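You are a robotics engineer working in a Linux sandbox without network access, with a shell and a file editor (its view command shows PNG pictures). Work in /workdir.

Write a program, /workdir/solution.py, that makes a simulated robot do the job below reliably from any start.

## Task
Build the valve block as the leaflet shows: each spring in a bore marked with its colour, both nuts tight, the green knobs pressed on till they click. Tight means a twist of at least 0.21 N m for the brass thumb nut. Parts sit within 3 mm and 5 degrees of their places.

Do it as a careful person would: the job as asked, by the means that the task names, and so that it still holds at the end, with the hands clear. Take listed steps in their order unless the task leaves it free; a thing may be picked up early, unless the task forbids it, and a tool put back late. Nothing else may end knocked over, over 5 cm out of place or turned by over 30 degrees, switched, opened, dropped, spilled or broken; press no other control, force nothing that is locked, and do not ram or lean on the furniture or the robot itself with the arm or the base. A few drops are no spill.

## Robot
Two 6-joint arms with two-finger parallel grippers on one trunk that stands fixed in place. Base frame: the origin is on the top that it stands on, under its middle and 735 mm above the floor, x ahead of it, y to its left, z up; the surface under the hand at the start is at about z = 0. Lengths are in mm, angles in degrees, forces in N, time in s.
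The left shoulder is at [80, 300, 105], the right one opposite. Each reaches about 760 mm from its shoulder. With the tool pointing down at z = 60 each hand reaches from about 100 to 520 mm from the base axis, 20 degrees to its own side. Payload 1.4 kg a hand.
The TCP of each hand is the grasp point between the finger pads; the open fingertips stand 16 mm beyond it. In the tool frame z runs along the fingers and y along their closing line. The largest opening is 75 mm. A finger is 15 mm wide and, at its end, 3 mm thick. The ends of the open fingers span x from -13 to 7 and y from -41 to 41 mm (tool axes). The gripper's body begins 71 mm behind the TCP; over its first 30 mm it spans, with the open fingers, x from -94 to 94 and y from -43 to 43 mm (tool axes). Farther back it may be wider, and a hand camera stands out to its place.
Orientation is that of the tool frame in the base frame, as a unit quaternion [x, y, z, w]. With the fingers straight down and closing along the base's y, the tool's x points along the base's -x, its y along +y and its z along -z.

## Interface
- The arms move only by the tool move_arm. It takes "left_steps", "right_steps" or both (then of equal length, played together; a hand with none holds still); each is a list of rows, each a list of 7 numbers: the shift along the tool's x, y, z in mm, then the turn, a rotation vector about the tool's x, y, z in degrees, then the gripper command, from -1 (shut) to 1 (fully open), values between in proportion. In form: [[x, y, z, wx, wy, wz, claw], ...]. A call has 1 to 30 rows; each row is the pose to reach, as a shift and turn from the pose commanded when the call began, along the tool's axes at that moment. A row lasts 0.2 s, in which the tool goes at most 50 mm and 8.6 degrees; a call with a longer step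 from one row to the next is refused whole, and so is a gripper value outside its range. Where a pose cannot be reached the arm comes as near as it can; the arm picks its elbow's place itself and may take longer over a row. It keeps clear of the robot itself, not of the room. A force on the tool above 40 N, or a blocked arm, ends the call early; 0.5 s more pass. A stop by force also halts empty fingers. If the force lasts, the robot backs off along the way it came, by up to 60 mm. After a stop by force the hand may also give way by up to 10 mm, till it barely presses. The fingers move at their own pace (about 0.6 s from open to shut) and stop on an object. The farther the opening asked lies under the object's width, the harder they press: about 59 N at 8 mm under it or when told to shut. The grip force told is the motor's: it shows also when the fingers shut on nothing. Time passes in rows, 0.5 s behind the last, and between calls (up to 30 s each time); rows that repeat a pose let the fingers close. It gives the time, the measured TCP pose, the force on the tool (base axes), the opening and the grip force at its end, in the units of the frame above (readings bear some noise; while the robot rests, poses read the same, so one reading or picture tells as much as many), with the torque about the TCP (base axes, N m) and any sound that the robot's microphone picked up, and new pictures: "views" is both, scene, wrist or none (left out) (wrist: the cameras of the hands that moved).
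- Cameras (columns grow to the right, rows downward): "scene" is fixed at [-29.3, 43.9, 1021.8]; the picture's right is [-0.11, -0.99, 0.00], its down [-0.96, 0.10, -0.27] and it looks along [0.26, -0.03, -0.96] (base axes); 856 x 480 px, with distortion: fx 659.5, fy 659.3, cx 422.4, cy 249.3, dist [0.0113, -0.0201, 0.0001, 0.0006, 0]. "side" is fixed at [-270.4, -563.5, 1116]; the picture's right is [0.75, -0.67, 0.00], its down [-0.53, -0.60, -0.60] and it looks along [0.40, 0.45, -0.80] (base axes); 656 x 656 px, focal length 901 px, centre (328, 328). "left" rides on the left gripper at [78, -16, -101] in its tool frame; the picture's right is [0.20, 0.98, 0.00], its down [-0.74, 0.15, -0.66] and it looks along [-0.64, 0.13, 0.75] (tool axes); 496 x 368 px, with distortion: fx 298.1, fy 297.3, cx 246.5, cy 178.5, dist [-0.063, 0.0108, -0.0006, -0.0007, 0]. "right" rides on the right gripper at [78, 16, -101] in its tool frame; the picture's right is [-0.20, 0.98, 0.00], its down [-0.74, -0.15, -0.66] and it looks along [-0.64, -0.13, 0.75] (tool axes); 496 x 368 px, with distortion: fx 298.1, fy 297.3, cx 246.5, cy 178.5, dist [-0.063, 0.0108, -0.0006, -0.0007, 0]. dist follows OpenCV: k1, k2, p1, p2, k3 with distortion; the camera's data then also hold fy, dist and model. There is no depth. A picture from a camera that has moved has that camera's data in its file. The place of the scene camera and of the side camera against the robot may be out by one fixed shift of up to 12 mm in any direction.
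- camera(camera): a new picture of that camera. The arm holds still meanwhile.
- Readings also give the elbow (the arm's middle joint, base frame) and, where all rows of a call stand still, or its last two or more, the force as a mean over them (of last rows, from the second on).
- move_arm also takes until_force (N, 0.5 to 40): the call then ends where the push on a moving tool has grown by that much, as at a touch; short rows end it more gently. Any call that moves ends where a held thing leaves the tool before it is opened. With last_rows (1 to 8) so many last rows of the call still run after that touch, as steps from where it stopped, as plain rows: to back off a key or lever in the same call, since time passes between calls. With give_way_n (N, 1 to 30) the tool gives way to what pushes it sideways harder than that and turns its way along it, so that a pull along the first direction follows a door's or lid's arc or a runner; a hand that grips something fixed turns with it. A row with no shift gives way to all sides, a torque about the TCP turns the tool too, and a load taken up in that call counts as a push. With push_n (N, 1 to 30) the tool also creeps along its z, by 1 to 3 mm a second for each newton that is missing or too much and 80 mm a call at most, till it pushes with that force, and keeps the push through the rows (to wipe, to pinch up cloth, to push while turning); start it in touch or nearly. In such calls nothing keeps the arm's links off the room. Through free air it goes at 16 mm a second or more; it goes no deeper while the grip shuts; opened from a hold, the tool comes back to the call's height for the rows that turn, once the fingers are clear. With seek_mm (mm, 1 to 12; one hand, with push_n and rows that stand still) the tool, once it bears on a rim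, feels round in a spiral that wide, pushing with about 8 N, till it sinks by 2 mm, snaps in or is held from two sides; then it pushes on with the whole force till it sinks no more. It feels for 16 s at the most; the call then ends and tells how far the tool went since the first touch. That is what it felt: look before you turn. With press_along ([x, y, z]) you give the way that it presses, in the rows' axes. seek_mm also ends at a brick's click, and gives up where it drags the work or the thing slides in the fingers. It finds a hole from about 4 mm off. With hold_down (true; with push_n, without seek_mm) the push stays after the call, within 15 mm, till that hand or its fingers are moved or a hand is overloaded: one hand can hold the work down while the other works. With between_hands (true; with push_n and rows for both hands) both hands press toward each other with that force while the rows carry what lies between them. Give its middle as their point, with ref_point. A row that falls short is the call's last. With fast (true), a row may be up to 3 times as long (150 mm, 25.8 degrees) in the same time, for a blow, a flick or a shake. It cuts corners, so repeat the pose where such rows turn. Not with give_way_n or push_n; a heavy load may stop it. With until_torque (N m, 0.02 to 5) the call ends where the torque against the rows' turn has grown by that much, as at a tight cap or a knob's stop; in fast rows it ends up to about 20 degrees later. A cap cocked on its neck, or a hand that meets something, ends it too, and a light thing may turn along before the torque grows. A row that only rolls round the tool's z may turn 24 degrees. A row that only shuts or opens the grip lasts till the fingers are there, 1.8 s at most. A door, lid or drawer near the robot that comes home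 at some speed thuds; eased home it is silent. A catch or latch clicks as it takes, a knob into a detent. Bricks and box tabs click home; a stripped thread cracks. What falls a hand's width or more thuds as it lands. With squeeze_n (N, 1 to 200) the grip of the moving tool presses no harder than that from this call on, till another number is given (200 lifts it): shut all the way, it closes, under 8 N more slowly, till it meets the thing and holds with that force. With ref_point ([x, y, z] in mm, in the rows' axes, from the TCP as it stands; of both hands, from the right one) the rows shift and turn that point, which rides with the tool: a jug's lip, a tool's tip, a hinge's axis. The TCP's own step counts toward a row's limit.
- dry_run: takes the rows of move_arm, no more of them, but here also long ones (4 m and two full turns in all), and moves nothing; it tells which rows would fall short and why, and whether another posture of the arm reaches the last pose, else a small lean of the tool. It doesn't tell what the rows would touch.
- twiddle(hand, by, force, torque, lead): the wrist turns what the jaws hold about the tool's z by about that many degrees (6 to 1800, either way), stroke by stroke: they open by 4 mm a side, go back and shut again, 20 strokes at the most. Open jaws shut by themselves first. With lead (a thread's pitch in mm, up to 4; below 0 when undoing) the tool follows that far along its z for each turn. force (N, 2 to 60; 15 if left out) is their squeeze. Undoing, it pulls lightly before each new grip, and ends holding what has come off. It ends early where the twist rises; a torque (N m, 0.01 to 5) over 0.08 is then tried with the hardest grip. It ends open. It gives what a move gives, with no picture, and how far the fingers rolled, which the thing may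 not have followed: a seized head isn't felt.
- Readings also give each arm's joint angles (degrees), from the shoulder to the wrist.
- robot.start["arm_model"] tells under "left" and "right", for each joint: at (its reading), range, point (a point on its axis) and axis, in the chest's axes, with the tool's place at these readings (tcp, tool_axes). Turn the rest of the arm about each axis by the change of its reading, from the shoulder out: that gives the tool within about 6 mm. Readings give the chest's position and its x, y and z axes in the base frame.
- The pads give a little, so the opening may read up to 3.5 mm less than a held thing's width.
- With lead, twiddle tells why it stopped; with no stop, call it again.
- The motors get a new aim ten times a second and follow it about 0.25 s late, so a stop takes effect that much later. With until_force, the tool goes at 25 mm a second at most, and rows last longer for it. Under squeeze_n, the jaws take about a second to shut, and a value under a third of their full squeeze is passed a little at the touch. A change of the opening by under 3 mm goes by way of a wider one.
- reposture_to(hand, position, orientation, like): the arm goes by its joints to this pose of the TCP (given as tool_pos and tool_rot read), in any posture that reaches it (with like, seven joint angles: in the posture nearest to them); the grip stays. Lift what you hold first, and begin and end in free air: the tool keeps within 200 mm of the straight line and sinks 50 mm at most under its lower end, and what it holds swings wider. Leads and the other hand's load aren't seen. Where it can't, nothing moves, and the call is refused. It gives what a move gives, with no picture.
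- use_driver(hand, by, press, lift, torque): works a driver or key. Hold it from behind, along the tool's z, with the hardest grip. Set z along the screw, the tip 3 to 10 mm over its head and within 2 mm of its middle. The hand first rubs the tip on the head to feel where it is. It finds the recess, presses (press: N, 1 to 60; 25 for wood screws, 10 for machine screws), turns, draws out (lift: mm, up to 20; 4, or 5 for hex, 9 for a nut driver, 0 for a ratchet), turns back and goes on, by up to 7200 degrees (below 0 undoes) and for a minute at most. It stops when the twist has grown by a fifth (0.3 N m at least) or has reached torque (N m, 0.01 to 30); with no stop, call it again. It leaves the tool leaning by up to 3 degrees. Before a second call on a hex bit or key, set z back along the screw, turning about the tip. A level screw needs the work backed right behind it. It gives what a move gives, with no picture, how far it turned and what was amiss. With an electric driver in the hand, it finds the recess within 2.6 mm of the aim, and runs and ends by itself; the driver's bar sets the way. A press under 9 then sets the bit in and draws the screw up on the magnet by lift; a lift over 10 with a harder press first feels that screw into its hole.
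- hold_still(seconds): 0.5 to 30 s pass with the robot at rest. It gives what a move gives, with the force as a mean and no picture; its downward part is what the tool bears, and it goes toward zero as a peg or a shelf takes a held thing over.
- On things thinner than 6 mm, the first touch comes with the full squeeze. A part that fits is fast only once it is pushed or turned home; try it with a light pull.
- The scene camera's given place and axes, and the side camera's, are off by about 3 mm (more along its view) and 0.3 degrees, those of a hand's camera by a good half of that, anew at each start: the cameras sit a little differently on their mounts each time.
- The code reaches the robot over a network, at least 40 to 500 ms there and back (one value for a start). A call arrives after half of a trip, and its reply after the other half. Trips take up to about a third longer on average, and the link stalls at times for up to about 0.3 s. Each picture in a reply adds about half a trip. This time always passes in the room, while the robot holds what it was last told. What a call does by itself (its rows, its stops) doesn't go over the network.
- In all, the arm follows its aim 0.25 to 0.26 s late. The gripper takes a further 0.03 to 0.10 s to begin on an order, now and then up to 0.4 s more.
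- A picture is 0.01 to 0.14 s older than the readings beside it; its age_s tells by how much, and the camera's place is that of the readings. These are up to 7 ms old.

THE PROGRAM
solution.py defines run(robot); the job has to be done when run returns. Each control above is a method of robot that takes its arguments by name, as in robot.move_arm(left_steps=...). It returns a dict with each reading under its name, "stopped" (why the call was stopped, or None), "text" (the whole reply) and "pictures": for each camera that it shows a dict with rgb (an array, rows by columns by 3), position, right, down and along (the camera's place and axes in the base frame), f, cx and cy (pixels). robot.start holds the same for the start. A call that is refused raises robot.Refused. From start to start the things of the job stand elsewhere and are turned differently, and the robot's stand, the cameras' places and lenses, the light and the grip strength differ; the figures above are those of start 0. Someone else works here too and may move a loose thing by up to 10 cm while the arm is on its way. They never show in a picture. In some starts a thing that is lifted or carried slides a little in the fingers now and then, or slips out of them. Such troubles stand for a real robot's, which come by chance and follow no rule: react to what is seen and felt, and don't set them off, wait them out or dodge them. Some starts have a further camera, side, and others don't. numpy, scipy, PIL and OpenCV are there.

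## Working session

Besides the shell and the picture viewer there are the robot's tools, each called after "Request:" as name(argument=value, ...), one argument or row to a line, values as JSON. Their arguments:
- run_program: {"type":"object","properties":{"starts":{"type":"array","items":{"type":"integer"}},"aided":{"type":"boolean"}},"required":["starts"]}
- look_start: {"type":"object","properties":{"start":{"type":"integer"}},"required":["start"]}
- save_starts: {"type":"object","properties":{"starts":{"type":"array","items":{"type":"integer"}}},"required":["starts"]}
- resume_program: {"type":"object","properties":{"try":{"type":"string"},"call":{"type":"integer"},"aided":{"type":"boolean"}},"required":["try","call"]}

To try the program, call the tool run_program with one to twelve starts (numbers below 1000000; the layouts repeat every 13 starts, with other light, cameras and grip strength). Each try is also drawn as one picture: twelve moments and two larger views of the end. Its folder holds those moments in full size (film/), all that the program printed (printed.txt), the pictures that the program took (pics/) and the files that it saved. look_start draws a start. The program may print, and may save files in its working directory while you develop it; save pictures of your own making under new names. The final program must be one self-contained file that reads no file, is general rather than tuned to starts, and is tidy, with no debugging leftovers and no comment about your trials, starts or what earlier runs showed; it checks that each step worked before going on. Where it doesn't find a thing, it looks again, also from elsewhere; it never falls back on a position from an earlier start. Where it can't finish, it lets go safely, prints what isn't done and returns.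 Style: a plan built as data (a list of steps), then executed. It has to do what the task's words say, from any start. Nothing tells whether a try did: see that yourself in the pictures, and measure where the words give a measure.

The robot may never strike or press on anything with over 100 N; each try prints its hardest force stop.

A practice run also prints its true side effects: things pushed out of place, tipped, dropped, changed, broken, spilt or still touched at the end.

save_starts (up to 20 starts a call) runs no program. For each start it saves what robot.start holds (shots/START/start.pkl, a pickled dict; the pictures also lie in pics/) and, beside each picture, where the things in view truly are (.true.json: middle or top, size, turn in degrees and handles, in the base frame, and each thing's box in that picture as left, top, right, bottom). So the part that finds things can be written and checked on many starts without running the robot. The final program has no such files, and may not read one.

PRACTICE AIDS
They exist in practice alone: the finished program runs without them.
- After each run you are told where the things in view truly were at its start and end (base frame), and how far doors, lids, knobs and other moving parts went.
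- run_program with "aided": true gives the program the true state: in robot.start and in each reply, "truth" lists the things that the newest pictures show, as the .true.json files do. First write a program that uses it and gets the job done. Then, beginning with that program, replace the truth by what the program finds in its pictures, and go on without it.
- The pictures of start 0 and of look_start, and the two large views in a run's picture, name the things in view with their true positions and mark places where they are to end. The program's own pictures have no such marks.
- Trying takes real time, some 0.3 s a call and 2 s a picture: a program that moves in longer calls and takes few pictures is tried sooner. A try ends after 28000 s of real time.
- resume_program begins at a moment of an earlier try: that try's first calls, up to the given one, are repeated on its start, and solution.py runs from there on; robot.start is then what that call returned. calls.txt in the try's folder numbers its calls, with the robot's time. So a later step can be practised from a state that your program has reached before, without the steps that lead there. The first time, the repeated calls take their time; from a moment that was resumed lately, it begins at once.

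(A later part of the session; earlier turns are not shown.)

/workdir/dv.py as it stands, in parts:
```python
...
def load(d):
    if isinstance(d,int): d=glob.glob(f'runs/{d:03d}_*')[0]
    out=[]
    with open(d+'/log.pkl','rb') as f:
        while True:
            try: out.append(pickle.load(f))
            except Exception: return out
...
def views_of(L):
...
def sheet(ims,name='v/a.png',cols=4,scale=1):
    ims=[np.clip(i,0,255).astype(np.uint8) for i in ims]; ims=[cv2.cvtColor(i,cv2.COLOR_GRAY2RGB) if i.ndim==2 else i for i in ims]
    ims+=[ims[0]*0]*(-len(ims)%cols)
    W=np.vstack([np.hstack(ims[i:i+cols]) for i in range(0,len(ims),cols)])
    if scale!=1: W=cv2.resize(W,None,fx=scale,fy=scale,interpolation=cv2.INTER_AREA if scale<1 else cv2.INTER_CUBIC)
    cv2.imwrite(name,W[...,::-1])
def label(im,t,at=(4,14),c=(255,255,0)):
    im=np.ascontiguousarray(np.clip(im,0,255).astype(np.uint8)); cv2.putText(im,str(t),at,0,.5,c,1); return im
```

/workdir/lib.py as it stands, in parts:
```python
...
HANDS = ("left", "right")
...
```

```bash
cd /workdir && cat src/a_geom.py src/b_view.py
```

```text
import math
import time

import cv2
import numpy as np
from scipy.optimize import least_squares
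from scipy.spatial.transform import Rotation

HANDS = ("left", "right")
UP = np.array([0.0, 0.0, 1.0])
DOWN = np.diag([-1.0, 1.0, -1.0])


# ---------------------------------------------------------------- geometry

def rot(vec):
    return cv2.Rodrigues(np.asarray(vec, float))[0]


def rot_vec(R):
    return Rotation.from_matrix(R).as_rotvec()


def rot_x(a):
    c, s = math.cos(a), math.sin(a)
    return np.array([[1, 0, 0], [0, c, -s], [0, s, c]])


def rot_y(a):
    c, s = math.cos(a), math.sin(a)
    return np.array([[c, 0, s], [0, 1, 0], [-s, 0, c]])


def rot_z(a):
    c, s = math.cos(a), math.sin(a)
    return np.array([[c, -s, 0], [s, c, 0], [0, 0, 1]])


def frame(R=np.eye(3), p=(0, 0, 0)):
    F = np.eye(4)
    F[:3, :3], F[:3, 3] = R, p
    return F


def shift(x=0.0, y=0.0, z=0.0):
    return frame(p=(x, y, z))


def inv(F):
    return frame(F[:3, :3].T, -F[:3, :3].T @ F[:3, 3])


def apply(F, points):
    return np.asarray(points, float) @ F[:3, :3].T + F[:3, 3]


def unit(v):
    return v / np.maximum(np.linalg.norm(v, axis=-1, keepdims=True), 1e-12)


def norm(v):
    return float(np.linalg.norm(v))


def wrap(a):
    return (a + math.pi) % (2 * math.pi) - math.pi


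def nudge(F, x):
    """F moved by x[:3] and turned by x[3:] about its own origin, both in the outer axes."""
    return frame(rot(x[3:6]) @ F[:3, :3], F[:3, 3] + x[:3])


def gap(A, B):
    """The nudge that takes A to B."""
    return np.r_[B[:3, 3] - A[:3, 3], rot_vec(B[:3, :3] @ A[:3, :3].T)]


def yaw_of(F):
    return math.atan2(F[1, 0], F[0, 0])


def tilt_of(F):
    return math.acos(min(1.0, abs(F[2, 2])))


def tool_down(p, yaw, pitch=0.0):
    """The tool at p, its camera looking toward yaw, its fingers leaning that way by pitch."""
    return frame(rot_z(yaw) @ rot_y(-pitch) @ DOWN, p)


# ---------------------------------------------------------------- kinematics

SIDE = {"left": 1.0, "right": -1.0}
UPPER_ARM, FOREARM, WRIST_DROP = 264.0, (245.0, 60.0), 74.0
WRIST_IN_TOOL = np.array([-44.0, 0.0, -166.25])
JOINT_LOW = np.radians([-148, -88, -88, -88, -88, -118])
JOINT_HIGH = np.radians([148, 118, 85, 88, 88, 118])


def arm_base(hand):
    return np.array([60.0, 300.0 * SIDE[hand], 105.0])


def read_joints(hand, angles):
    a, s = angles, SIDE[hand]
    return np.radians([-s * a[0], a[1], a[3] - 90, a[4] - 90, s * (a[5] - 90), s * a[6]]) + [0, 0, 0, math.pi / 2, 0, 0]


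def chain(hand, q):
    """The tool's pose, and a point on each joint's axis with that axis."""
    R0 = rot_z(q[0])
    R1, R2, R3 = R0 @ rot_y(q[1]), R0 @ rot_y(q[1] + q[2]), R0 @ rot_y(q[1] + q[2] + q[3] - math.pi / 2)
    R4 = R3 @ rot_x(q[4])
    R5 = R4 @ rot_z(q[5]) @ DOWN
    p0 = arm_base(hand)
    p1 = p0 + 20.0 * R0[:, 0]
    p2 = p1 + UPPER_ARM * R1[:, 2]
    p3 = p2 + FOREARM[0] * R2[:, 0] + FOREARM[1] * R2[:, 2]
    p4 = p3 - WRIST_DROP * R3[:, 2]
    side = R0[:, 1]
    return (frame(R5, p4 - R5 @ WRIST_IN_TOOL), np.array([p0, p1, p2, p3, p4, p4]),
            np.array([UP, side, side, side, R3[:, 0], R4[:, 2]]))


def forward(hand, q):
    return chain(hand, q)[0]


def jacobian(hand, q):
    F, points, axes = chain(hand, q)
    return np.hstack([np.cross(axes, F[:3, 3] - points), axes]).T


def inverse(hand, F):
    """Joint angles for a tool pose, elbow up, or None where the arm is too short."""
    w = apply(F, WRIST_IN_TOOL) - arm_base(hand)
    q0 = math.atan2(w[1], w[0])
    M = rot_z(-q0) @ F[:3, :3] @ DOWN
    q4 = math.asin(max(-1.0, min(1.0, -M[1, 2])))
    pitch, q5 = math.atan2(M[0, 2], M[2, 2]), math.atan2(M[1, 0], M[1, 1])
    r = math.hypot(w[0], w[1]) - 20.0 + WRIST_DROP * math.sin(pitch)
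    z = w[2] + WRIST_DROP * math.cos(pitch)
    fore, d = math.hypot(*FOREARM), math.hypot(r, z)
    c = (d * d - UPPER_ARM ** 2 - fore ** 2) / (2 * UPPER_ARM * fore)
    if abs(c) > 0.995:
        return None
    bend = math.acos(c)
    q1 = math.atan2(r, z) - math.atan2(fore * math.sin(bend), UPPER_ARM + fore * c)
    q2 = bend - math.atan2(*FOREARM)
    return np.array([q0, q1, q2, pitch - q1 - q2 + math.pi / 2, q4, q5])


def joint_margin(q):
    return -1.0 if q is None else float(min((q - JOINT_LOW).min(), (JOINT_HIGH - q).min()))


def read_pose(reply, hand):
    return frame(Rotation.from_quat(reply[hand + "_tool_rot"]).as_matrix(), reply[hand + "_tool_pos"])
# ---------------------------------------------------------------- pictures

class View:
    """A picture with its lens; pose is the camera's place in the base frame."""

    def __init__(self, picture, pose=None):
        self.rgb = np.asarray(picture["rgb"], np.float32)
        self.f = np.array([picture["f"], picture.get("fy", picture["f"])], float)
        self.c = np.array([picture["cx"], picture["cy"]], float)
        self.dist = np.array(picture.get("dist", np.zeros(5)), float)
        self.size = np.array(self.rgb.shape[1::-1])
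        self.free = np.ones(self.rgb.shape[:2], np.float32)
        if pose is None:
            axes = np.array([picture["right"], picture["down"], picture["along"]], float).T
            pose = frame(Rotation.from_matrix(axes).as_matrix(), picture["position"])
        self.pose = pose
        self.cache = {}

    def pixels(self, P):
        """Pixels of points given in the camera's own frame."""
        z = np.maximum(P[..., 2], 1.0)
        x, y = np.clip(P[..., 0] / z, -1.6, 1.6), np.clip(P[..., 1] / z, -1.6, 1.6)
        k1, k2, p1, p2, k3 = self.dist
        r2 = x * x + y * y
        g = 1 + r2 * (k1 + r2 * (k2 + r2 * k3))
        u = x * g + 2 * p1 * x * y + p2 * (r2 + 2 * x * x)
        v = y * g + p1 * (r2 + 2 * y * y) + 2 * p2 * x * y
        return np.stack([u, v], -1) * self.f + self.c

    def project(self, P):
        return self.pixels(apply(inv(self.pose), P))

    def own_rays(self, uv):
        K = np.array([[self.f[0], 0, self.c[0]], [0, self.f[1], self.c[1]], [0, 0, 1]])
        xy = cv2.undistortPoints(np.asarray(uv, float).reshape(-1, 1, 2), K, self.dist)[:, 0]
        return unit(np.c_[xy, np.ones(len(xy))]).reshape(np.shape(uv)[:-1] + (3,))

    def rays(self, uv):
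        return self.own_rays(uv) @ self.pose[:3, :3].T

    def on_plane(self, uv, z):
        d, o = self.rays(uv), self.pose[:3, 3]
        return o + d * ((z - o[2]) / np.minimum(d[..., 2:], -1e-3))

    def sees(self, uv):
        return sample(self.free, uv, 0.0) > 0.99

    def channel(self, name):
        if name not in self.cache:
            self.cache[name] = CHANNELS[name](self).astype(np.float32)
        return self.cache[name]


def sample(image, uv, outside=None):
    uv = np.asarray(uv, np.float32)
    flat = uv.reshape(-1, 2)
    if not len(flat):
        return np.zeros(uv.shape[:-1] + image.shape[2:], np.float32)
    pad = -len(flat) % 512
    grid = np.vstack([flat, np.zeros((pad, 2), np.float32)]).reshape(-1, 512, 2)
    border = cv2.BORDER_REPLICATE if outside is None else cv2.BORDER_CONSTANT
    out = cv2.remap(image, grid, None, cv2.INTER_LINEAR, borderMode=border, borderValue=outside or 0.0)
    return out.reshape((-1,) + image.shape[2:])[:len(flat)].reshape(uv.shape[:-1] + image.shape[2:])


def _mix(view, weights):
    return view.rgb @ np.array(weights, np.float32)


def _share(view, weights):
    return _mix(view, weights) / (view.rgb.sum(2) + 20.0)


CHANNELS = {
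    "light": lambda v: _mix(v, (0.33, 0.34, 0.33)),
    "red": lambda v: _mix(v, (1, -0.6, -0.4)),
    "blue": lambda v: _mix(v, (-0.8, -0.2, 1)),
    "redness": lambda v: _share(v, (1, -1.5, 0.5)),
    "blueness": lambda v: _share(v, (-1, 0, 1)),
}


def blobs(mask, least, most=1e9):
    n, labels, stats, centres = cv2.connectedComponentsWithStats(mask.astype(np.uint8), connectivity=4)
    return [(centres[k], stats[k, 4], labels == k) for k in range(1, n) if least <= stats[k, 4] <= most]


# ---------------------------------------------------------------- fitting outlines to edges

class Outline:
    """Points on a thing's edges: at, out (the way across the edge), face (normal of the face that must be
    turned to the camera), the channel to look in, and whether it rises (1) or falls (-1) going out, or either (0)."""

    def __init__(self, parts=()):
        self.parts = list(parts)

    def add(self, at, out, channel, sign, face=UP, weight=1.0):
        at = np.asarray(at, float).reshape(-1, 3)
        self.parts.append((at, np.broadcast_to(out, at.shape), np.broadcast_to(face, at.shape), channel, sign, weight))
        return self

    def line(self, a, b, out, n, *args, **kwargs):
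        t = (np.arange(n)[:, None] + 0.5) / n
        return self.add(np.array(a) * (1 - t) + np.array(b) * t, np.array(out, float), *args, **kwargs)

    def circle(self, centre, radius, n, *args, **kwargs):
        return self.add(np.array(centre) + radius * ring(n), ring(n), *args, **kwargs)

    def patch(self, centre, u, v, nu, nv, *args, **kwargs):
        c, u, v = (np.array(a, float) for a in (centre, u, v))
        for s in (1, -1):
            self.line(c + s * v - 0.88 * u, c + s * v + 0.88 * u, unit(s * v), nu, *args, **kwargs)
            self.line(c + s * u - 0.7 * v, c + s * u + 0.7 * v, unit(s * u), nv, *args, **kwargs)
        return self


def ring(n):
    a = 2 * math.pi * (np.arange(n) + 0.5) / n
    return np.c_[np.cos(a), np.sin(a), np.zeros(n)]


def match_edges(view, outline, F, reach, least=3.0):
    """For the outline at F (camera frame): its points, and the edge found near each with normal and weight."""
    at, out, face = (np.vstack([p[k] for p in outline.parts]) for k in range(3))
    count = [len(p[0]) for p in outline.parts]
    names, sign, weight = (np.repeat([p[k] for p in outline.parts], count) for k in (3, 4, 5))
    P, R = apply(F, at), F[:3, :3]
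    uv = view.pixels(P)
    along = view.pixels(P + 0.1 * np.cross(face, out) @ R.T) - uv
    normal = unit(along[:, ::-1] * (1, -1))
    normal *= np.sign(((view.pixels(P + 0.1 * out @ R.T) - uv) * normal).sum(1, keepdims=True))
    keep = ((face @ R.T * unit(P)).sum(1) < -0.12) & (P[:, 2] > 20)
    keep &= view.sees(uv + 2 * normal) & view.sees(uv - 2 * normal)
    at, uv, normal, names, sign, weight = (a[keep] for a in (at, uv, normal, names, sign, weight))
    steps = np.arange(-reach - 1.5, reach + 1.51, 0.5)
    line = uv[:, None] + steps[:, None] * normal[:, None]
    side = 0.7 * normal[:, None, ::-1] * (1, -1)
    profile = np.zeros(line.shape[:2], np.float32)
    for name in set(names):
        m = names == name
        profile[m] = sum(sample(view.channel(name), line[m] + s * side[m]) for s in (-1, 0, 1)) / 3
    slope = (profile[:, 4:] - profile[:, :-4] + profile[:, 3:-1] - profile[:, 1:-3]) / 3
    slope = np.where(sign[:, None] == 0, np.abs(slope), slope * sign[:, None]) * view.sees(line[:, 2:-2])
    steps = steps[2:-2]
    peak = (slope[:, 1:-1] >= slope[:, :-2]) & (slope[:, 1:-1] > slope[:, 2:])
    k = np.argmax(slope[:, 1:-1] * peak * (1 - 0.5 * (steps[1:-1] / reach) ** 2), 1) + 1
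    i = np.arange(len(k))
    a, b, c = slope[i, k - 1], slope[i, k], slope[i, k + 1]
    offset = steps[k] + 0.25 * (a - c) / np.minimum(a - 2 * b + c, -1e-6)
    found = peak[i, k - 1] & (b > least)
    return at, uv + np.clip(offset, -reach, reach)[:, None] * normal, normal, weight * found * np.minimum(1.0, b / (3 * least))


class Fit:
    """A fitted pose in the base frame, the share and count of seen points that lie on edges, and what the edges tell."""

    def __init__(self, pose, share, count, info):
        self.pose, self.share, self.count, self.info = pose, share, count, info


def fit_outline(view, outline, start, spread, reaches=(6, 4, 2.5, 2), prior=None, noise=0.8):
    """Moves the outline from start onto the picture's edges; spread is how far from the prior it may be
    (six standard deviations, or a covariance)."""
    prior = start if prior is None else prior
    spread = np.asarray(spread, float)
    stiff = np.diag(spread ** -2.0) if spread.ndim == 1 else np.linalg.inv(spread)
    F, to_camera, info, share, count = start, inv(view.pose), np.zeros((6, 6)), 0.0, 0
    for reach in reaches:
        shape = outline(F) if callable(outline) else outline
        at, uv, normal, weight = match_edges(view, shape, to_camera @ F, reach)
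        if (weight > 0).sum() < 4:
            return Fit(F, 0.0, 0, np.zeros((6, 6)))
        for scale in (0.6 * reach, 0.35 * reach, 0.25 * reach):
            arm = at @ F[:3, :3].T
            P = apply(to_camera, arm + F[:3, 3])
            here = view.pixels(P)
            miss = ((uv - here) * normal).sum(1)
            J = np.stack([((view.pixels(P + 0.01 * e) - here) * normal).sum(1) for e in to_camera[:3, :3].T], 1) / 0.01
            J = np.hstack([J, np.cross(arm, J)])
            w = weight / (1 + (miss / scale) ** 2) ** 2 / noise ** 2
            info = J.T @ (J * w[:, None])
            F = nudge(F, np.linalg.solve(info + stiff, J.T @ (w * miss) - stiff @ gap(prior, F)))
        good = (weight > 0) & (np.abs(miss) < 0.8)
        share, count = float(good.mean()), int(good.sum())
    return Fit(F, share, count, info)


def draw_outline(image, view, outline, F, colour=(255, 255, 0), zoom=1):
    shape = outline(F) if callable(outline) else outline
    for part in shape.parts:
        for u in view.project(apply(F, part[0])):
            if np.abs(u).max() < 3000:
                cv2.circle(image, tuple(int(a) for a in (u + 0.5) * zoom), 1 if zoom > 1 else 0, colour, -1)
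```

```bash
cd /workdir && cat src/c_space.py src/d_arm.py exp/dev.py exp/e3.py dv.py
```

```text
# ---------------------------------------------------------------- room to move

def solid(F, hx, hy, hz, round_by=0.0):
    """A box about F with half sizes hx, hy, hz, grown in its x-y plane by round_by (so also a cylinder)."""
    return np.r_[F[:3, :3].ravel(), F[:3, 3], hx, hy, hz, round_by]


def rod(a, b, radius):
    a, b = np.asarray(a, float), np.asarray(b, float)
    return solid(frame(axes_along(b - a), (a + b) / 2), 0, 0, norm(b - a) / 2, radius)


def axes_along(z):
    z = unit(np.asarray(z, float))
    x = unit(np.cross((0.0, 1.0, 0.0) if abs(z[1]) < 0.9 else (1.0, 0.0, 0.0), z))
    return np.array([x, np.cross(z, x), z]).T


def distances(points, solids):
    """Signed distance of each point from the nearest solid."""
    if not len(solids):
        return np.full(len(points), 1e3)
    S = np.asarray(solids)
    local = np.abs((points[None] - S[:, None, 9:12]) @ S[:, :9].reshape(-1, 3, 3)) - S[:, None, 12:15]
    x, y, z = local[..., 0], local[..., 1], local[..., 2]
    flat = np.hypot(np.maximum(x, 0), np.maximum(y, 0)) + np.minimum(np.maximum(x, y), 0) - S[:, 15:]
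    return (np.hypot(np.maximum(flat, 0), np.maximum(z, 0)) + np.minimum(np.maximum(flat, z), 0)).min(0)


def near_solids(solids, centre, reach):
    S = np.asarray(solids).reshape(-1, 16)
    return S[np.linalg.norm(S[:, 9:12] - centre, axis=1) - np.linalg.norm(S[:, 12:15], axis=1) - S[:, 15] < reach]


FULL_OPENING = 75.0
# A finger's cross sections in the tool frame: z, front x, back x, thickness.
FINGER = np.array([(16, 6, -7, 3), (9, 7, -13, 4), (0, 7, -19, 5.5), (-10, 7, -25, 7.5), (-20, 7, -30, 11.5),
                   (-31, 7, -36, 16), (-42, 8, -44, 20), (-53, 8, -60, 24), (-62, 9, -94, 24)], float)
FINGER_POINTS = np.array([(x, y, z) for z, front, back, thick in FINGER for y in (0.0, thick)
                          for x in np.linspace(front, back, int((front - back) / 9) + 2)])
BODY_POINTS = np.array([(x, y, -71) for x in (10, -25, -60, -94) for y in (-43, 0, 43)], float)
MAST = [rod((0, 0, 0), (0, 0, 100), 58), rod((0, -4, 100), (-220, -8, 700), 30)]


def hand_balls(hand, width):
    """Balls (x, y, z, radius) in the tool frame that stand for the fingers, the gripper's body and the camera."""
    one = FINGER_POINTS + (0, width / 2, 0)
    points = np.vstack([one, one * (1, -1, 1), BODY_POINTS])
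    y = -16 * SIDE[hand]
    return np.vstack([np.c_[points, np.zeros(len(points))],
                      [(86, y, -110, 19), (50, y / 2, -112, 9), (-44, 0, -110, 36), (-80, 0, -92, 20)]])


def link_balls(hand, q):
    """Balls in the base frame for the wrist and the forearm."""
    _, p, axes = chain(hand, q)
    along = [p[2] + (p[3] - p[2]) * t for t in (0.0, 0.35, 0.7, 1.0)]
    return np.c_[np.array(along + [p[4], p[4] + 68 * axes[4]]), (50, 42, 42, 45, 40, 46)]


def own_solids(hand, q):
    _, p, _ = chain(hand, q)
    return [rod(p[0] * (1, 1, 0), p[0] + (0, 0, 35), 52), rod(p[1], p[2], 38)]


def arm_solids(hand, q):
    F, p, axes = chain(hand, q)
    return own_solids(hand, q) + [rod(p[2], p[3], 50), rod(p[3], p[4] + 80 * axes[4], 50),
                                  solid(F @ shift(0, 0, -80), 100, 65, 100)]


def gripper_mask(view, mount, width, margin=4):
    """1 where the hand's camera looks past its own gripper."""
    mask = np.zeros(view.rgb.shape[:2], np.uint8)
    to_camera = inv(mount)
    pieces = [[(x, y, z) for x in (11, -60) for y in (-46, 46) for z in (-61, -100)]]
    for s in (1, -1):
        for a, b in zip(FINGER[:-1], FINGER[1:]):
            pieces.append([(x, s * (width / 2 + y), z) for z, front, back, thick in (a, b)
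                           for x in (front, max(back + 3, -45)) for y in (0, thick - 0.5)])
    for piece in pieces:
        uv = view.pixels(apply(to_camera, piece))
        cv2.fillConvexPoly(mask, cv2.convexHull(np.round(uv).astype(np.int32)), 1)
    return 1.0 - cv2.dilate(mask, cv2.getStructuringElement(cv2.MORPH_ELLIPSE, (2 * margin + 1,) * 2)).astype(np.float32)
# ---------------------------------------------------------------- one arm

FRICTION_BAND = np.radians([0.24, 0.72, 0.58, 0.38, 0.36, 0.41])
JOINT_STIFFNESS = np.array([80.0, 80.0, 80.0, 10.0, 10.0, 10.0]) * 1000


class Trouble(Exception):
    """A step did not work."""


class Arm:
    """Keeps the commanded pose and maps between true poses and what the motors read."""

    def __init__(self, robot, hand):
        self.robot, self.hand = robot, hand
        self.offset = np.zeros(6)
        self.given_mount = inv(read_pose(robot.start, hand)) @ View(robot.start["pictures"][hand]).pose
        self.mount = self.given_mount
        self.command = read_pose(robot.start, hand)
        self.lead = np.zeros(6)
        self.opening = FULL_OPENING
        self.held, self.grip = None, None
        self.take_readings(robot.start)

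    def take_readings(self, reply):
        pose, angles = read_pose(reply, self.hand), read_joints(self.hand, reply[self.hand + "_joint angles"])
        pose[:3, :3] = rot(0.6 * gap(pose, forward(self.hand, angles))[3:]) @ pose[:3, :3]
        q = inverse(self.hand, pose)
        self.read = angles if q is None else angles + wrap(q - angles)
        self.width = reply[self.hand + "_width"]
        self.reply = reply

    @property
    def q(self):
        return self.read + self.offset

    @property
    def pose(self):
        return forward(self.hand, self.q)

    def solve(self, F, margin=0.025):
        """True joint angles for a true pose, or None if the joints don't allow it."""
        q = inverse(self.hand, F)
        return q if q is not None and joint_margin(q - self.offset) > margin else None

    def line(self, goal, step=15.0, start=None):
        """Joint angles along the straight way to a pose."""
        start = self.pose if start is None else start
        d = gap(start, goal)
        n = int(max(norm(d[:3]) / step, norm(d[3:]) / (step * 0.004))) + 1
        path = [self.solve(nudge(start, d * k / n), 0.0) for k in range(1, n + 1)]
        return None if any(q is None for q in path) else path

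    def sweep(self, goal, start=None):
        """Joint angles along the joints' own way to a posture, eased at both ends."""
        start = self.q if start is None else start
        poses = [forward(self.hand, start + (goal - start) * t) for t in np.linspace(0, 1, 9)]
        steps = np.array([gap(a, b) for a, b in zip(poses, poses[1:])])
        size = 8 * max(np.linalg.norm(steps[:, :3], axis=1).max() / 36, np.linalg.norm(steps[:, 3:], axis=1).max() / 0.105)
        pace = np.ones(int(size) + 1) if size < 1.5 else np.r_[0.5, np.ones(int(size)), 0.5]
        return [start + (goal - start) * t for t in np.cumsum(pace) / pace.sum()]

    def aims(self, path, push):
        """What to tell the motors so that the soft, rubbing joints follow the path and press down by push."""
        out, last = [], self.q
        weight = self.held.weight if self.held else 0.0
        for q, force in zip(path, np.broadcast_to(push, len(path))):
            self.lead = np.clip(self.lead + (q - last) / 0.002, -1, 1)
            spring = jacobian(self.hand, q)[2] * (weight - force) / JOINT_STIFFNESS
            aim = q - self.offset + FRICTION_BAND * self.lead + spring
            out.append(forward(self.hand, np.clip(aim, JOINT_LOW + 0.002, JOINT_HIGH - 0.002)))
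            last = q
        return out

    def play(self, poses, look=False, **options):
        """Sends poses as the motors are to read them; gives the last reply."""
        rows, last = [], self.command
        for pose in poses:
            d = gap(last, pose)
            n = int(max(norm(d[:3]) / 47, norm(d[3:]) / 0.14)) + 1
            rows += [nudge(last, d * k / n) for k in range(1, n + 1)]
            last = pose
        claw = 2 * self.opening / FULL_OPENING - 1
        while rows:
            n = 1
            while n < min(30, len(rows)) and norm(gap(self.command, rows[n])[3:]) < 2.6:
                n += 1
            part, rows = rows[:n], rows[n:]
            steps = [inv(self.command) @ pose for pose in part]
            steps = [[float(a) for a in (*D[:3, 3], *np.degrees(rot_vec(D[:3, :3])), claw)] for D in steps]
            views = "wrist" if look and not rows else "none"
            reply = self.robot.move_arm(**{self.hand + "_steps": steps}, views=views, **options)
            self.take_readings(reply)
            self.command = part[-1]
            if reply["stopped"] or "out of reach" in reply["text"]:
                self.regain_command()
                raise Trouble("the %s arm was stopped: %s" % (self.hand, reply["stopped"] or "out of reach"))
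        return self.reply

    def regain_command(self):
        """After the robot has moved by itself, sets its commanded pose to where the tool stands."""
        self.command, self.lead = forward(self.hand, self.read), np.zeros(6)
        try:
            self.take_readings(self.robot.reposture_to(
                hand=self.hand, position=[float(a) for a in self.command[:3, 3]],
                orientation=[float(a) for a in Rotation.from_matrix(self.command[:3, :3]).as_quat()]))
        except self.robot.Refused:
            pass

    def follow(self, path, push=0.0, look=False, **options):
        """Moves along a path of true joint angles; with look, gives the picture at its end."""
        if path is None:
            raise Trouble("the %s arm cannot go that way" % self.hand)
        aims = self.aims(path, push)
        reply = self.play(aims + aims[-1:] * look, look, **options)
        return self.view(reply["pictures"][self.hand]) if look else None

    def look(self):
        reply = self.robot.camera(camera=self.hand)
        return self.view(reply["pictures"][self.hand])

    def view(self, picture):
        view = View(picture, self.pose @ self.mount)
        view.arm, view.read = self, self.read
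        view.free = gripper_mask(view, self.mount, self.width)
        return view
import pickle, traceback, zlib
np.set_printoptions(precision=2,suppress=True,linewidth=170)
class Logged:
    def __init__(self,robot):
        self.robot=robot; self.start=robot.start; self.Refused=robot.Refused; self.n=0
        self.f=open('log.pkl','wb'); self.put('start',{},robot.start)
    def put(self,name,kw,r):
        pickle.dump((name,kw,r),self.f); self.f.flush()
    def __getattr__(self,name):
        fn=getattr(self.robot,name)
        def call(**kw):
            r=fn(**kw); self.n+=1; self.put(name,kw,r); return r
        return call
def run(robot):
    t0=time.time()
    robot=Logged(robot)
    arms={h:Arm(robot,h) for h in HANDS}
    def post(h,az,p):
        s=SIDE[h]; return np.radians(np.array([az,*p])*[s,1,1,1,s,s])
    NEAR=(-34,26,82,-36,105); FAR=(-2,0,82,-35,105)
    for h,a in arms.items():
        a.opening=2
        q=a.q.copy(); q[1:4]=np.radians([-5,8,80]); a.follow(a.sweep(q))
        a.follow(a.sweep(post(h,100,NEAR)))
    for h,a in arms.items():
        for az in (100,70,40,10,-20,-45,-68):
            a.follow(a.sweep(post(h,az,FAR)),look=True)
        for az in (-78,-45,-10,30,70,115):
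            a.follow(a.sweep(post(h,az,NEAR)),look=True)
    r=robot.camera(camera='scene'); print(r['text'][:200], time.time()-t0)
from lib import *
import pickle,glob,os
np.set_printoptions(precision=2,suppress=True,linewidth=170)
def load(d):
    if isinstance(d,int): d=glob.glob(f'runs/{d:03d}_*')[0]
    out=[]
    with open(d+'/log.pkl','rb') as f:
        while True:
            try: out.append(pickle.load(f))
            except Exception: return out
class Fake:
    def __init__(s,start): s.start=start
def views_of(L):
    arms={h:Arm(Fake(L[0][2]),h) for h in HANDS}; V=[]
    for n,(name,kw,r) in enumerate(L):
        if 'left_tool_pos' in r:
            for a in arms.values(): a.take_readings(r)
        for h in HANDS:
            if n and h in r.get('pictures',{}):
                v=arms[h].view(r['pictures'][h]); v.n=n; v.width=arms[h].width; V.append(v)
    return arms,V
def sheet(ims,name='v/a.png',cols=4,scale=1):
    ims=[np.clip(i,0,255).astype(np.uint8) for i in ims]; ims=[cv2.cvtColor(i,cv2.COLOR_GRAY2RGB) if i.ndim==2 else i for i in ims]
    ims+=[ims[0]*0]*(-len(ims)%cols)
    W=np.vstack([np.hstack(ims[i:i+cols]) for i in range(0,len(ims),cols)])
    if scale!=1: W=cv2.resize(W,None,fx=scale,fy=scale,interpolation=cv2.INTER_AREA if scale<1 else cv2.INTER_CUBIC)
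    cv2.imwrite(name,W[...,::-1])
def label(im,t,at=(4,14),c=(255,255,0)):
    im=np.ascontiguousarray(np.clip(im,0,255).astype(np.uint8)); cv2.putText(im,str(t),at,0,.5,c,1); return im
```

```bash
cd /workdir && cat t4.py t6.py && ls runs && python3 -c "
from dv import *
L=load('runs/008_start2'); arms,V=views_of(L)
sheet([label(v.rgb,f'{i} {v.arm.hand}') for i,v in enumerate(V[:13])],'v/a.png',cols=4,scale=0.9)
sheet([label(v.rgb,f'{i+13} {v.arm.hand}') for i,v in enumerate(V[13:])],'v/b.png',cols=4,scale=0.9)
"; cat shots/2/pics/*scene*.true.json | head -c 3000
```

```text
from lib import *
import pickle
np.set_printoptions(precision=2,suppress=True,linewidth=160)
L=pickle.load(open('runs/003_start2/log.pkl','rb'))
cols=['red','blue','blue','red']
def marks(pitch=38,hw=12,y=19.5,hy=3.5,sz=-10,sh=6.2,sy=25.1):
    o=Outline(); C=[]
    for k in range(4):
        x=(k-1.5)*pitch
        for s in (1,-1):
            o.patch((x,s*y,0),(hw,0,0),(0,hy,0),8,3,cols[k],-1); C.append((x,s*y,0,cols[k]=='red'))
        o.patch((x,sy,sz),(hw,0,0),(0,0,sh),8,3,cols[k],-1,face=np.array([0,1.,0])); C.append((x,sy,sz,cols[k]=='red'))
    return o,np.array(C)
o,C=marks()
def coarse(v,B):
    bl=[(c,1) for c,a,m in blobs(v.channel('redness')>.27,25)]+[(c,0) for c,a,m in blobs(v.channel('blueness')>.15,25)]
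    if len(bl)<4: return None
    U=np.array([b[0] for b in bl]); K=np.array([b[1] for b in bl])
    best=None
    for u,k in bl:
        for c in C[(C[:,3]==k)&(C[:,2]==0)]:
            d=v.on_plane(u,B[2,3])-apply(B,c[:3])
            if norm(d)>45: continue
            F=nudge(B,np.r_[d,0,0,0])
            for it,th in enumerate((14,10,6,4)):
                uv=v.project(apply(F,C[:,:3])); D=np.linalg.norm(uv[:,None]-U,axis=2)+1e3*(C[:,3:]!=K)
                j=D.argmin(1); e=D.min(1); w=np.exp(-.5*(e/th)**2)
                J=np.stack([(v.project(apply(nudge(F,x*1e-3),C[:,:3]))-uv).ravel()/1e-3 for x in np.eye(6)],1)
                W=np.repeat(w,2)/4; S=np.diag(np.array([20,20,15,.1,.1,.1])**-2.)
                F=nudge(F,np.linalg.solve(J.T@(J*W[:,None])+S,J.T@(W*(U[j]-uv).ravel())-S@gap(B,F)))
            if best is None or w.sum()>best[0]: best=(w.sum(),F)
    return best
B=frame(rot_z(np.radians(86)),[268,15,48])
out=[];ims=[]
for n,(h,G,r,tag) in enumerate(L):
    if tag=='via': continue
    v=View(r['pictures'][h]); v.free=cv2.erode((v.channel('light')>-1).astype(np.float32),np.ones((3,3)))
    b=coarse(v,B)
    if b is None: continue
    f=fit_outline(v,o,b[1],[20,20,20,.2,.2,.2])
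    out.append((n,h,tag,inv(v.pose)@f.pose,f.share,f.count,b[0],v.pose,f.info))
    if n%27==3:
        im=cv2.resize(v.rgb.astype(np.uint8),None,fx=1,fy=1); draw_outline(im,v,o,f.pose,zoom=1); ims.append(im)
        print(n,round(b[0],1),round(f.share,2),f.count,gap(B,f.pose)*[1,1,1,57,57,57])
pickle.dump(out,open('fits.pkl','wb'))
ims=ims[:12]; ims+=[ims[0]*0]*(12-len(ims))
cv2.imwrite('v/a.png',np.vstack([np.hstack(ims[i*4:i*4+4]) for i in range(3)])[...,::-1])
from lib import *
import pickle
np.set_printoptions(precision=2,suppress=True,linewidth=180)
L=pickle.load(open('runs/003_start2/log.pkl','rb'))
S=pickle.load(open('shots/2/start.pkl','rb'))
allf=pickle.load(open('fits.pkl','rb'))
def grav(h,q):
    F,P,A=chain(h,q)
    ms=[(1,(P[1]+P[2])/2,1.2),(2,(P[2]+P[3])/2,1.0),(3,P[3]*.5+P[4]*.5,.4),(4,P[4],.4),(5,apply(F,[-40,0,-100]),.7)]
    t=np.zeros(6)
    for j in range(6):
        for k,c,m in ms:
            if k>=j: t[j]+=A[j]@np.cross(c-P[j],[0,0,-9.81*m])/1000
    return t
D={}
for h in HANDS:
    d=[]
    for n,hh,tag,CB,share,count,sc,vp,info in allf:
        if hh!=h or count<110 or share<.8: continue
        r=L[n][2]; q=inverse(h,read_pose(r,h)); qc=inverse(h,L[n][1]); qj=read_joints(h,r[h+'_joint angles'])
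        qp=inverse(h,read_pose(L[n-1][2],h))
        d.append(dict(n=n,tag=tag,q=q,qj=qj,qc=qc,dq=q-qp,CB=CB,g=grav(h,q),mount=inv(read_pose(r,h))@vp,vp=vp))
    D[h]=d
pickle.dump(D,open('D.pkl','wb'))
def fit(use,qk='q'):
    def unpack(x):
        B=frame(rot_z(np.radians(86)+x[2]/100),[268+x[0],15+x[1],49+x[3]])
        return B,{h:x[4+30*i:34+30*i] for i,h in enumerate(HANDS)}
    M={h:nudge(D[h][0]['mount'],np.mean([gap(D[h][0]['mount'],d['mount']) for d in D[h]],0)) for h in HANDS}
    sig=np.r_[np.full(6,5.),np.full(6,.3*('g' in use)+1e-6),np.full(6,1*('b' in use)+1e-6),[2,2,2,.3,.3,.3],np.full(6,1*('s' in use)+1e-6)]
    def errs(x,tags):
        B,P=unpack(x); out={}
        for h in HANDS:
            p=P[h]; e=[]
            for d in D[h]:
                if tags and d['tag'] not in tags: continue
                q=d[qk]+np.radians(p[:6]+p[6:12]*d['g']+p[12:18]*np.tanh(d['dq']/.01)+p[24:30]*np.tanh(d['g']/.05))
                Tt=forward(h,q); Mm=nudge(M[h],p[18:24]*[1,1,1,.01745,.01745,.01745])
                e.append(gap(Tt,B@inv(d['CB'])@inv(Mm))*[1,1,1,57.3,57.3,57.3])
            out[h]=np.array(e)
        return out
    def res(x):
        e=errs(x,['big']); return np.r_[np.vstack([e[h]/[1,1,1,.3,.3,.3] for h in HANDS]).ravel(),x[4:34]/sig,x[34:]/sig,x[3]/1]
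    s=least_squares(res,np.zeros(64),x_scale=np.r_[1,1,1,1,sig,sig]); B,P=unpack(s.x); e=errs(s.x,['big'])
    print('==',use,qk,B[:3,3],np.degrees(yaw_of(B)))
    for h in HANDS: print(h,len(e[h]),'rms',e[h].std(0),'\n',P[h].reshape(5,6))
    return s.x,errs
fit('');fit('','qj');fit('g');x,errs=fit('gbs')
for j in range(6):
    e=errs(x,[f'j{j}'])['left']; d=[d for d in D['left'] if d['tag']==f'j{j}']
    print(j,np.array([np.degrees(np.linalg.solve(jacobian('left',a['q']),b*[1,1,1,.01745,.01745,.01745]))[j] for a,b in zip(d,e)]), e.std(0))
002_start2
003_start2
004_start2
005_start2
007_start0
008_start1
008_start10
008_start11
008_start12
008_start2
008_start3
008_start4
008_start5
008_start6
008_start7
008_start8
008_start9
{"time_s": 0.0, "things": [{"name": "valve liner", "centre": [194.0, 35.0, 22.0], "size": [25.0, 25.0, 44.0], "yaw": 84.0, "tilt": 0, "foot_top_z": [0.0, 44.0], "box": [432, 322, 448, 353]}, {"name": "valve spring", "centre": [248.0, -204.0, 29.0], "size": [14.0, 14.0, 18.0], "yaw": -91.0, "tilt": 0, "foot_top_z": [20.0, 38.0], "box": [510, 239, 518, 251]}, {"name": "valve spool", "centre": [301.0, -165.0, 37.0], "size": [15.0, 15.0, 63.0], "yaw": -91.0, "tilt": 0, "foot_top_z": [5.0, 68.0], "box": [472, 223, 481, 249]}, {"name": "valve liner", "centre": [209.0, 164.0, 22.0], "size": [25.0, 25.0, 44.0], "yaw": 97.0, "tilt": 0, "foot_top_z": [0.0, 44.0], "box": [358, 363, 377, 397]}, {"name": "valve spring", "centre": [249.0, -164.0, 29.0], "size": [14.0, 14.0, 18.0], "yaw": -91.0, "tilt": 0, "foot_top_z": [20.0, 38.0], "box": [494, 250, 503, 262]}, {"name": "valve spool", "centre": [300.0, -205.0, 37.0], "size": [15.0, 15.0, 63.0], "yaw": -91.0, "tilt": 0, "foot_top_z": [5.0, 68.0], "box": [486, 214, 496, 239]}, {"name": "valve liner", "centre": [322.0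, 37.0, 22.0], "size": [25.0, 25.0, 44.0], "yaw": -25.0, "tilt": 0, "foot_top_z": [0.0, 44.0], "box": [372, 281, 389, 308]}, {"name": "valve spring", "centre": [248.0, -244.0, 29.0], "size": [14.0, 14.0, 18.0], "yaw": -91.0, "tilt": 0, "foot_top_z": [20.0, 38.0], "box": [524, 229, 533, 241]}, {"name": "valve spool", "centre": [300.0, -245.0, 37.0], "size": [15.0, 15.0, 63.0], "yaw": -91.0, "tilt": 0, "foot_top_z": [5.0, 68.0], "box": [501, 204, 511, 229]}, {"name": "valve liner", "centre": [420.0, 58.0, 22.0], "size": [25.0, 25.0, 44.0], "yaw": 78.0, "tilt": 0, "foot_top_z": [0.0, 44.0], "box": [329, 259, 341, 287]}, {"name": "valve spring", "centre": [247.0, -284.0, 29.0], "size": [14.0, 14.0, 18.0], "yaw": -91.0, "tilt": 0, "foot_top_z": [20.0, 38.0], "box": [538, 220, 547, 231]}, {"name": "valve spool", "centre": [299.0, -285.0, 37.0], "size": [15.0, 15.0, 63.0], "yaw": -91.0, "tilt": 0, "foot_top_z": [5.0, 68.0], "box": [516, 194, 525, 220]}, {"name": "fibre gasket", "centre": [315.0, 262.0, 15.0], "size": [232.0, 50.0, 2.0], "yaw": -85.0, "tilt": 0, "foot_top_z": [14.0, 16.0], "box": [186, 340, 338, 444]}, {"name": "valve cover", "centre": [418.0, -101.0, 6.0], "size": [232.0, 50.0, 12.0], "yaw": -77.0, "tilt": 0, "foot_top_z": [0.0, 12.0], "box": [353, 199, 447, 282]}, {"name": "spool knob", "centre": [329.0, -44.0, 8.0], "size": [22.0, 22.0, 15.0], "yaw": -169.0, "tilt": 0, "foot_top_z": [0.0, 15.0], "box": [408, 269, 422, 283]}, {"name": "spool knob", "centre": [496.0, -324.0, 8.0], "size": [22.0, 22.0, 15.0], "yaw": 12.0, "tilt": 0, "foot_top_z": [0.0, 15.0], "box": [451, 167, 462, 178]}]}
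```

View /workdir/start0/pics/000_scene.png

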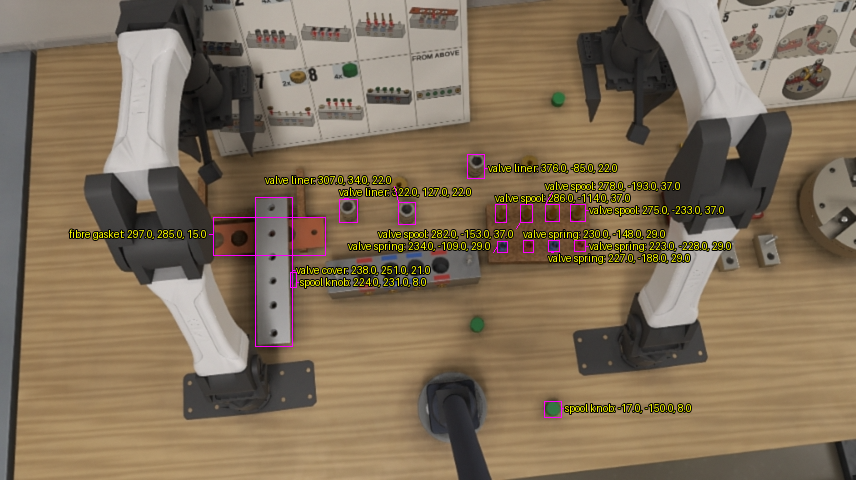

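View /workdir/v/a.png

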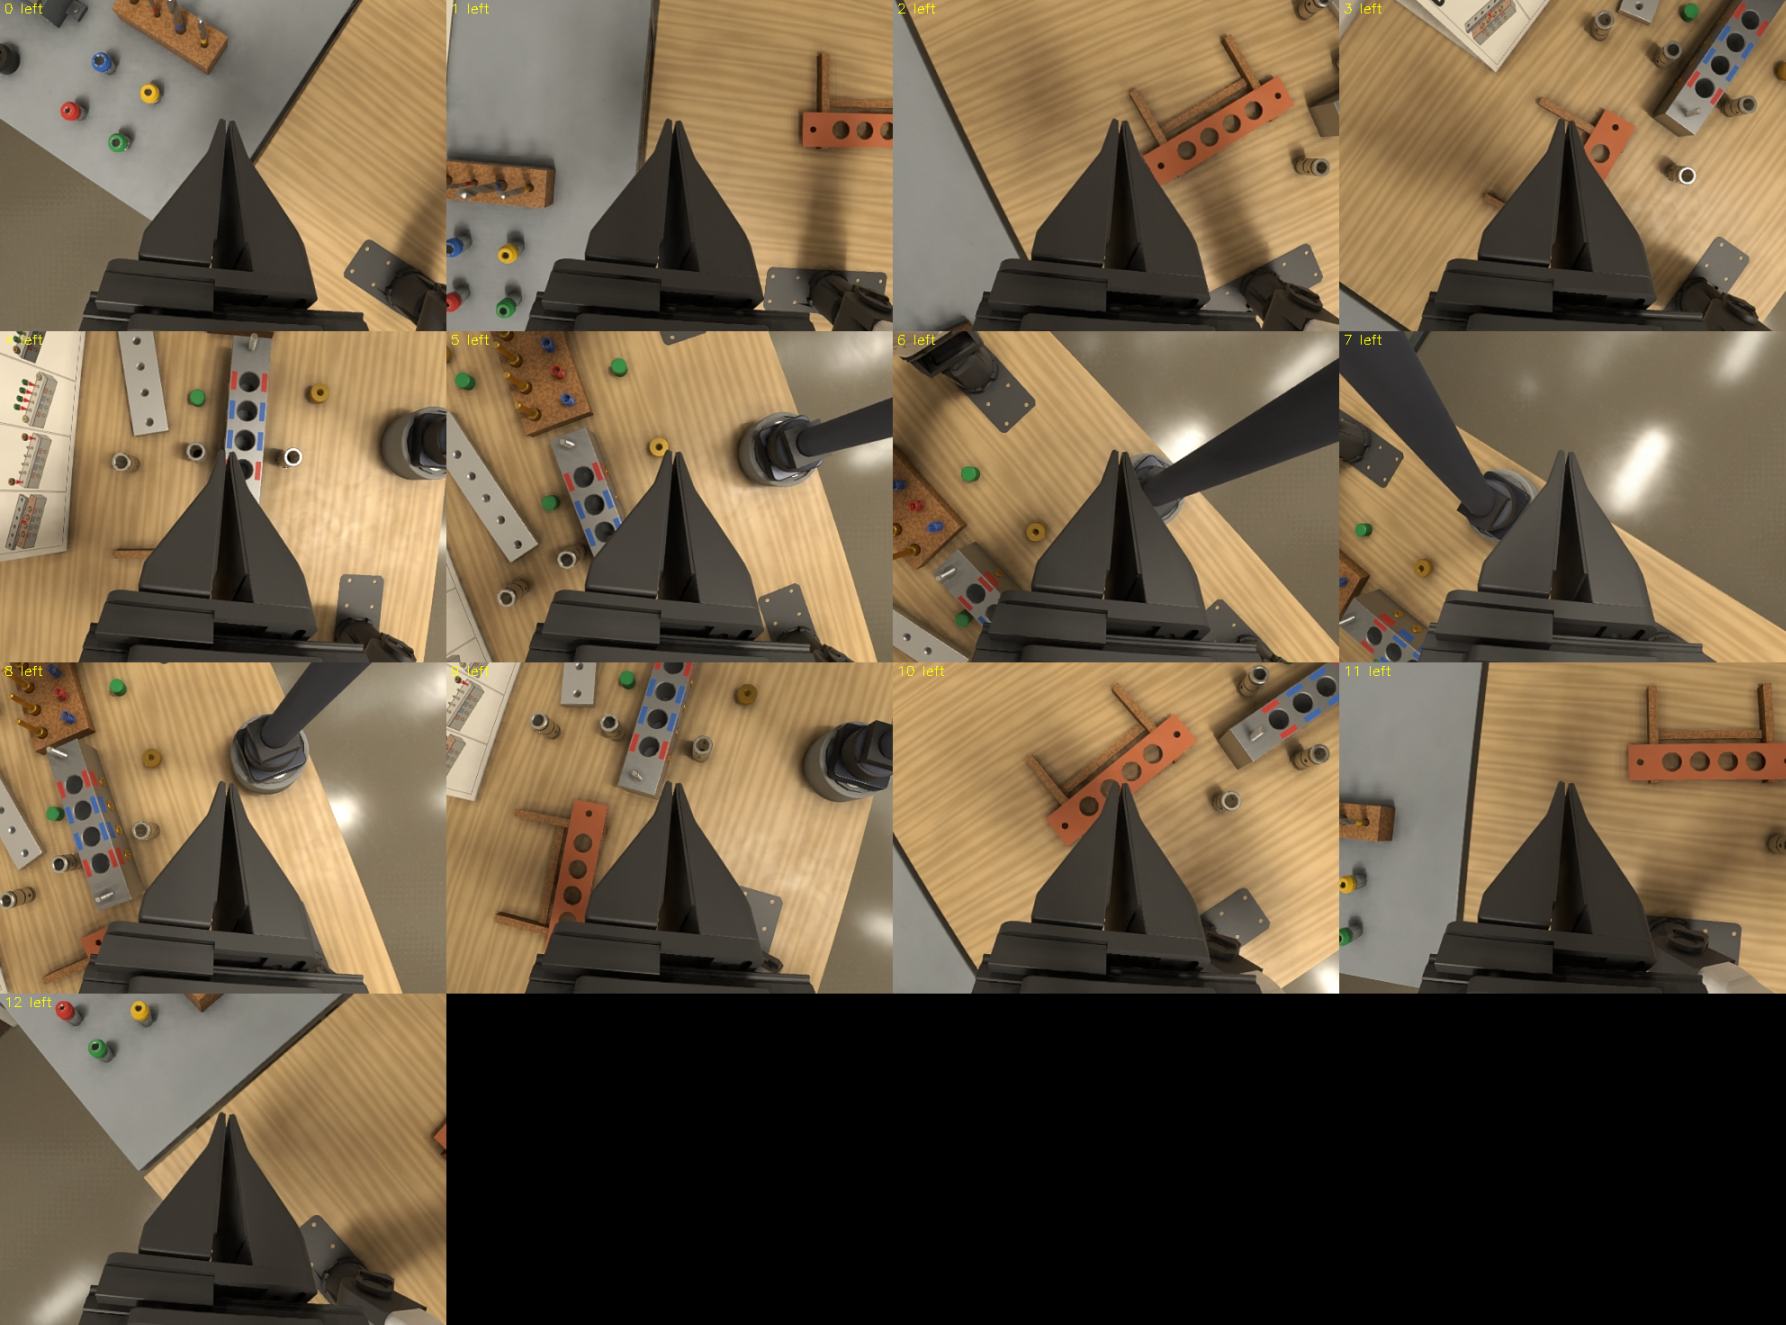

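```bash
cd /workdir && cat > t10.py <<'E'
from dv import *
# wood colour per camera over all surveys
for s in range(13):
    L=load('runs/007_start0' if s==0 else f'runs/008_start{s}'); arms,V=views_of(L)
    for h in HANDS:
        out=[];fin=[]
        for v in V:
            if v.arm.hand!=h: continue
            p=v.rgb[v.free>0]; r=p[:,0]/(p[:,1]+1); b=p[:,2]/(p[:,1]+1)
            m=(r>1.12)&(r<1.5)&(b>.45)&(b<.8)&(p[:,1]>60)
            if m.mean()>.2: out.append([np.median(r[m]),np.median(b[m]),np.median(p[m,1])])
            f=v.rgb[250:280,200:215].reshape(-1,3).mean(0); fin.append([f[0]/f[1],f[2]/f[1],f[1]])
        out=np.array(out); fin=np.array(fin); print(s,h[0],len(out),out.mean(0),out.std(0),'G',out[:,2].min(),out[:,2].max(),'finger',np.median(fin,0))
E
python3 t10.py
```

```text
0 l 13 [  1.24   0.69 136.  ] [0.01 0.01 8.26] G 120.0 148.0 finger [ 1.07  0.92 61.18]
0 r 13 [  1.17   0.7  139.  ] [0.01 0.01 9.18] G 123.0 159.0 finger [ 1.01  0.94 58.5 ]
1 l 13 [  1.21   0.68 142.77] [0.01 0.01 8.51] G 129.0 158.0 finger [ 1.06  0.91 63.88]
1 r 13 [  1.21   0.69 131.62] [ 0.01  0.01 10.57] G 119.0 149.0 finger [ 1.05  0.92 53.02]
2 l 13 [  1.23   0.66 138.77] [0.01 0.01 7.77] G 127.0 151.0 finger [ 1.08  0.88 56.32]
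2 r 13 [  1.23   0.69 143.54] [ 0.01  0.01 12.63] G 119.0 168.0 finger [ 1.08  0.92 72.73]
3 l 13 [  1.22   0.7  152.62] [0.   0.01 6.89] G 141.0 161.0 finger [ 1.06  0.95 85.36]
3 r 13 [  1.23   0.7  140.96] [ 0.01  0.   12.03] G 126.0 162.0 finger [ 1.07  0.94 55.08]
4 l 13 [  1.2    0.71 130.38] [0.   0.   5.11] G 123.0 142.0 finger [ 1.04  0.95 55.66]
4 r 13 [  1.21   0.71 145.69] [0.   0.01 9.99] G 128.0 164.0 finger [ 1.05  0.95 62.17]
5 l 12 [  1.2    0.69 182.33] [0.   0.01 9.8 ] G 168.0 204.0 finger [ 1.05  0.9  82.9 ]
5 r 13 [  1.22   0.71 165.46] [ 0.    0.01 11.8 ] G 145.0 191.0 finger [ 1.07  0.93 77.95]
6 l 13 [  1.21   0.68 129.38] [0.01 0.01 5.99] G 114.0 137.0 finger [ 1.06  0.92 53.19]
6 r 13 [  1.25   0.66 127.77] [0.01 0.01 7.08] G 118.0 141.0 finger [ 1.1   0.88 58.95]
7 l 13 [  1.24   0.7  152.08] [0.01 0.01 9.47] G 136.0 175.0 finger [ 1.09  0.92 65.08]
7 r 13 [  1.18   0.74 150.38] [ 0.01  0.01 12.21] G 136.0 175.0 finger [ 1.03  0.97 65.8 ]
8 l 13 [  1.19   0.7  112.23] [0.01 0.01 5.49] G 99.0 121.0 finger [ 1.03  0.95 53.29]
8 r 13 [  1.17   0.72 139.77] [ 0.01  0.01 11.99] G 125.0 167.0 finger [ 1.02  0.96 64.99]
9 l 13 [  1.26   0.68 136.15] [ 0.01  0.01 11.56] G 116.0 157.0 finger [ 1.11  0.92 61.71]
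9 r 13 [  1.27   0.68 135.54] [0.01 0.01 7.75] G 121.0 148.0 finger [ 1.12  0.91 68.66]
10 l 13 [  1.21   0.69 134.  ] [0.01 0.   7.02] G 125.0 146.0 finger [ 1.05  0.93 54.29]
10 r 13 [  1.2    0.7  140.54] [ 0.01  0.01 13.33] G 121.0 163.0 finger [ 1.05  0.94 62.36]
11 l 13 [  1.2    0.67 136.  ] [0.   0.   7.15] G 122.0 148.0 finger [ 1.04  0.89 53.71]
11 r 13 [  1.18   0.67 141.31] [0.   0.01 8.95] G 127.0 158.0 finger [ 1.03  0.9  62.5 ]
12 l 13 [  1.19   0.72 134.46] [ 0.    0.   10.26] G 114.0 153.0 finger [ 1.04  0.96 58.24]
12 r 13 [  1.2    0.69 105.54] [0.   0.01 6.83] G 93.0 117.0 finger [ 1.05  0.93 41.9 ]
```

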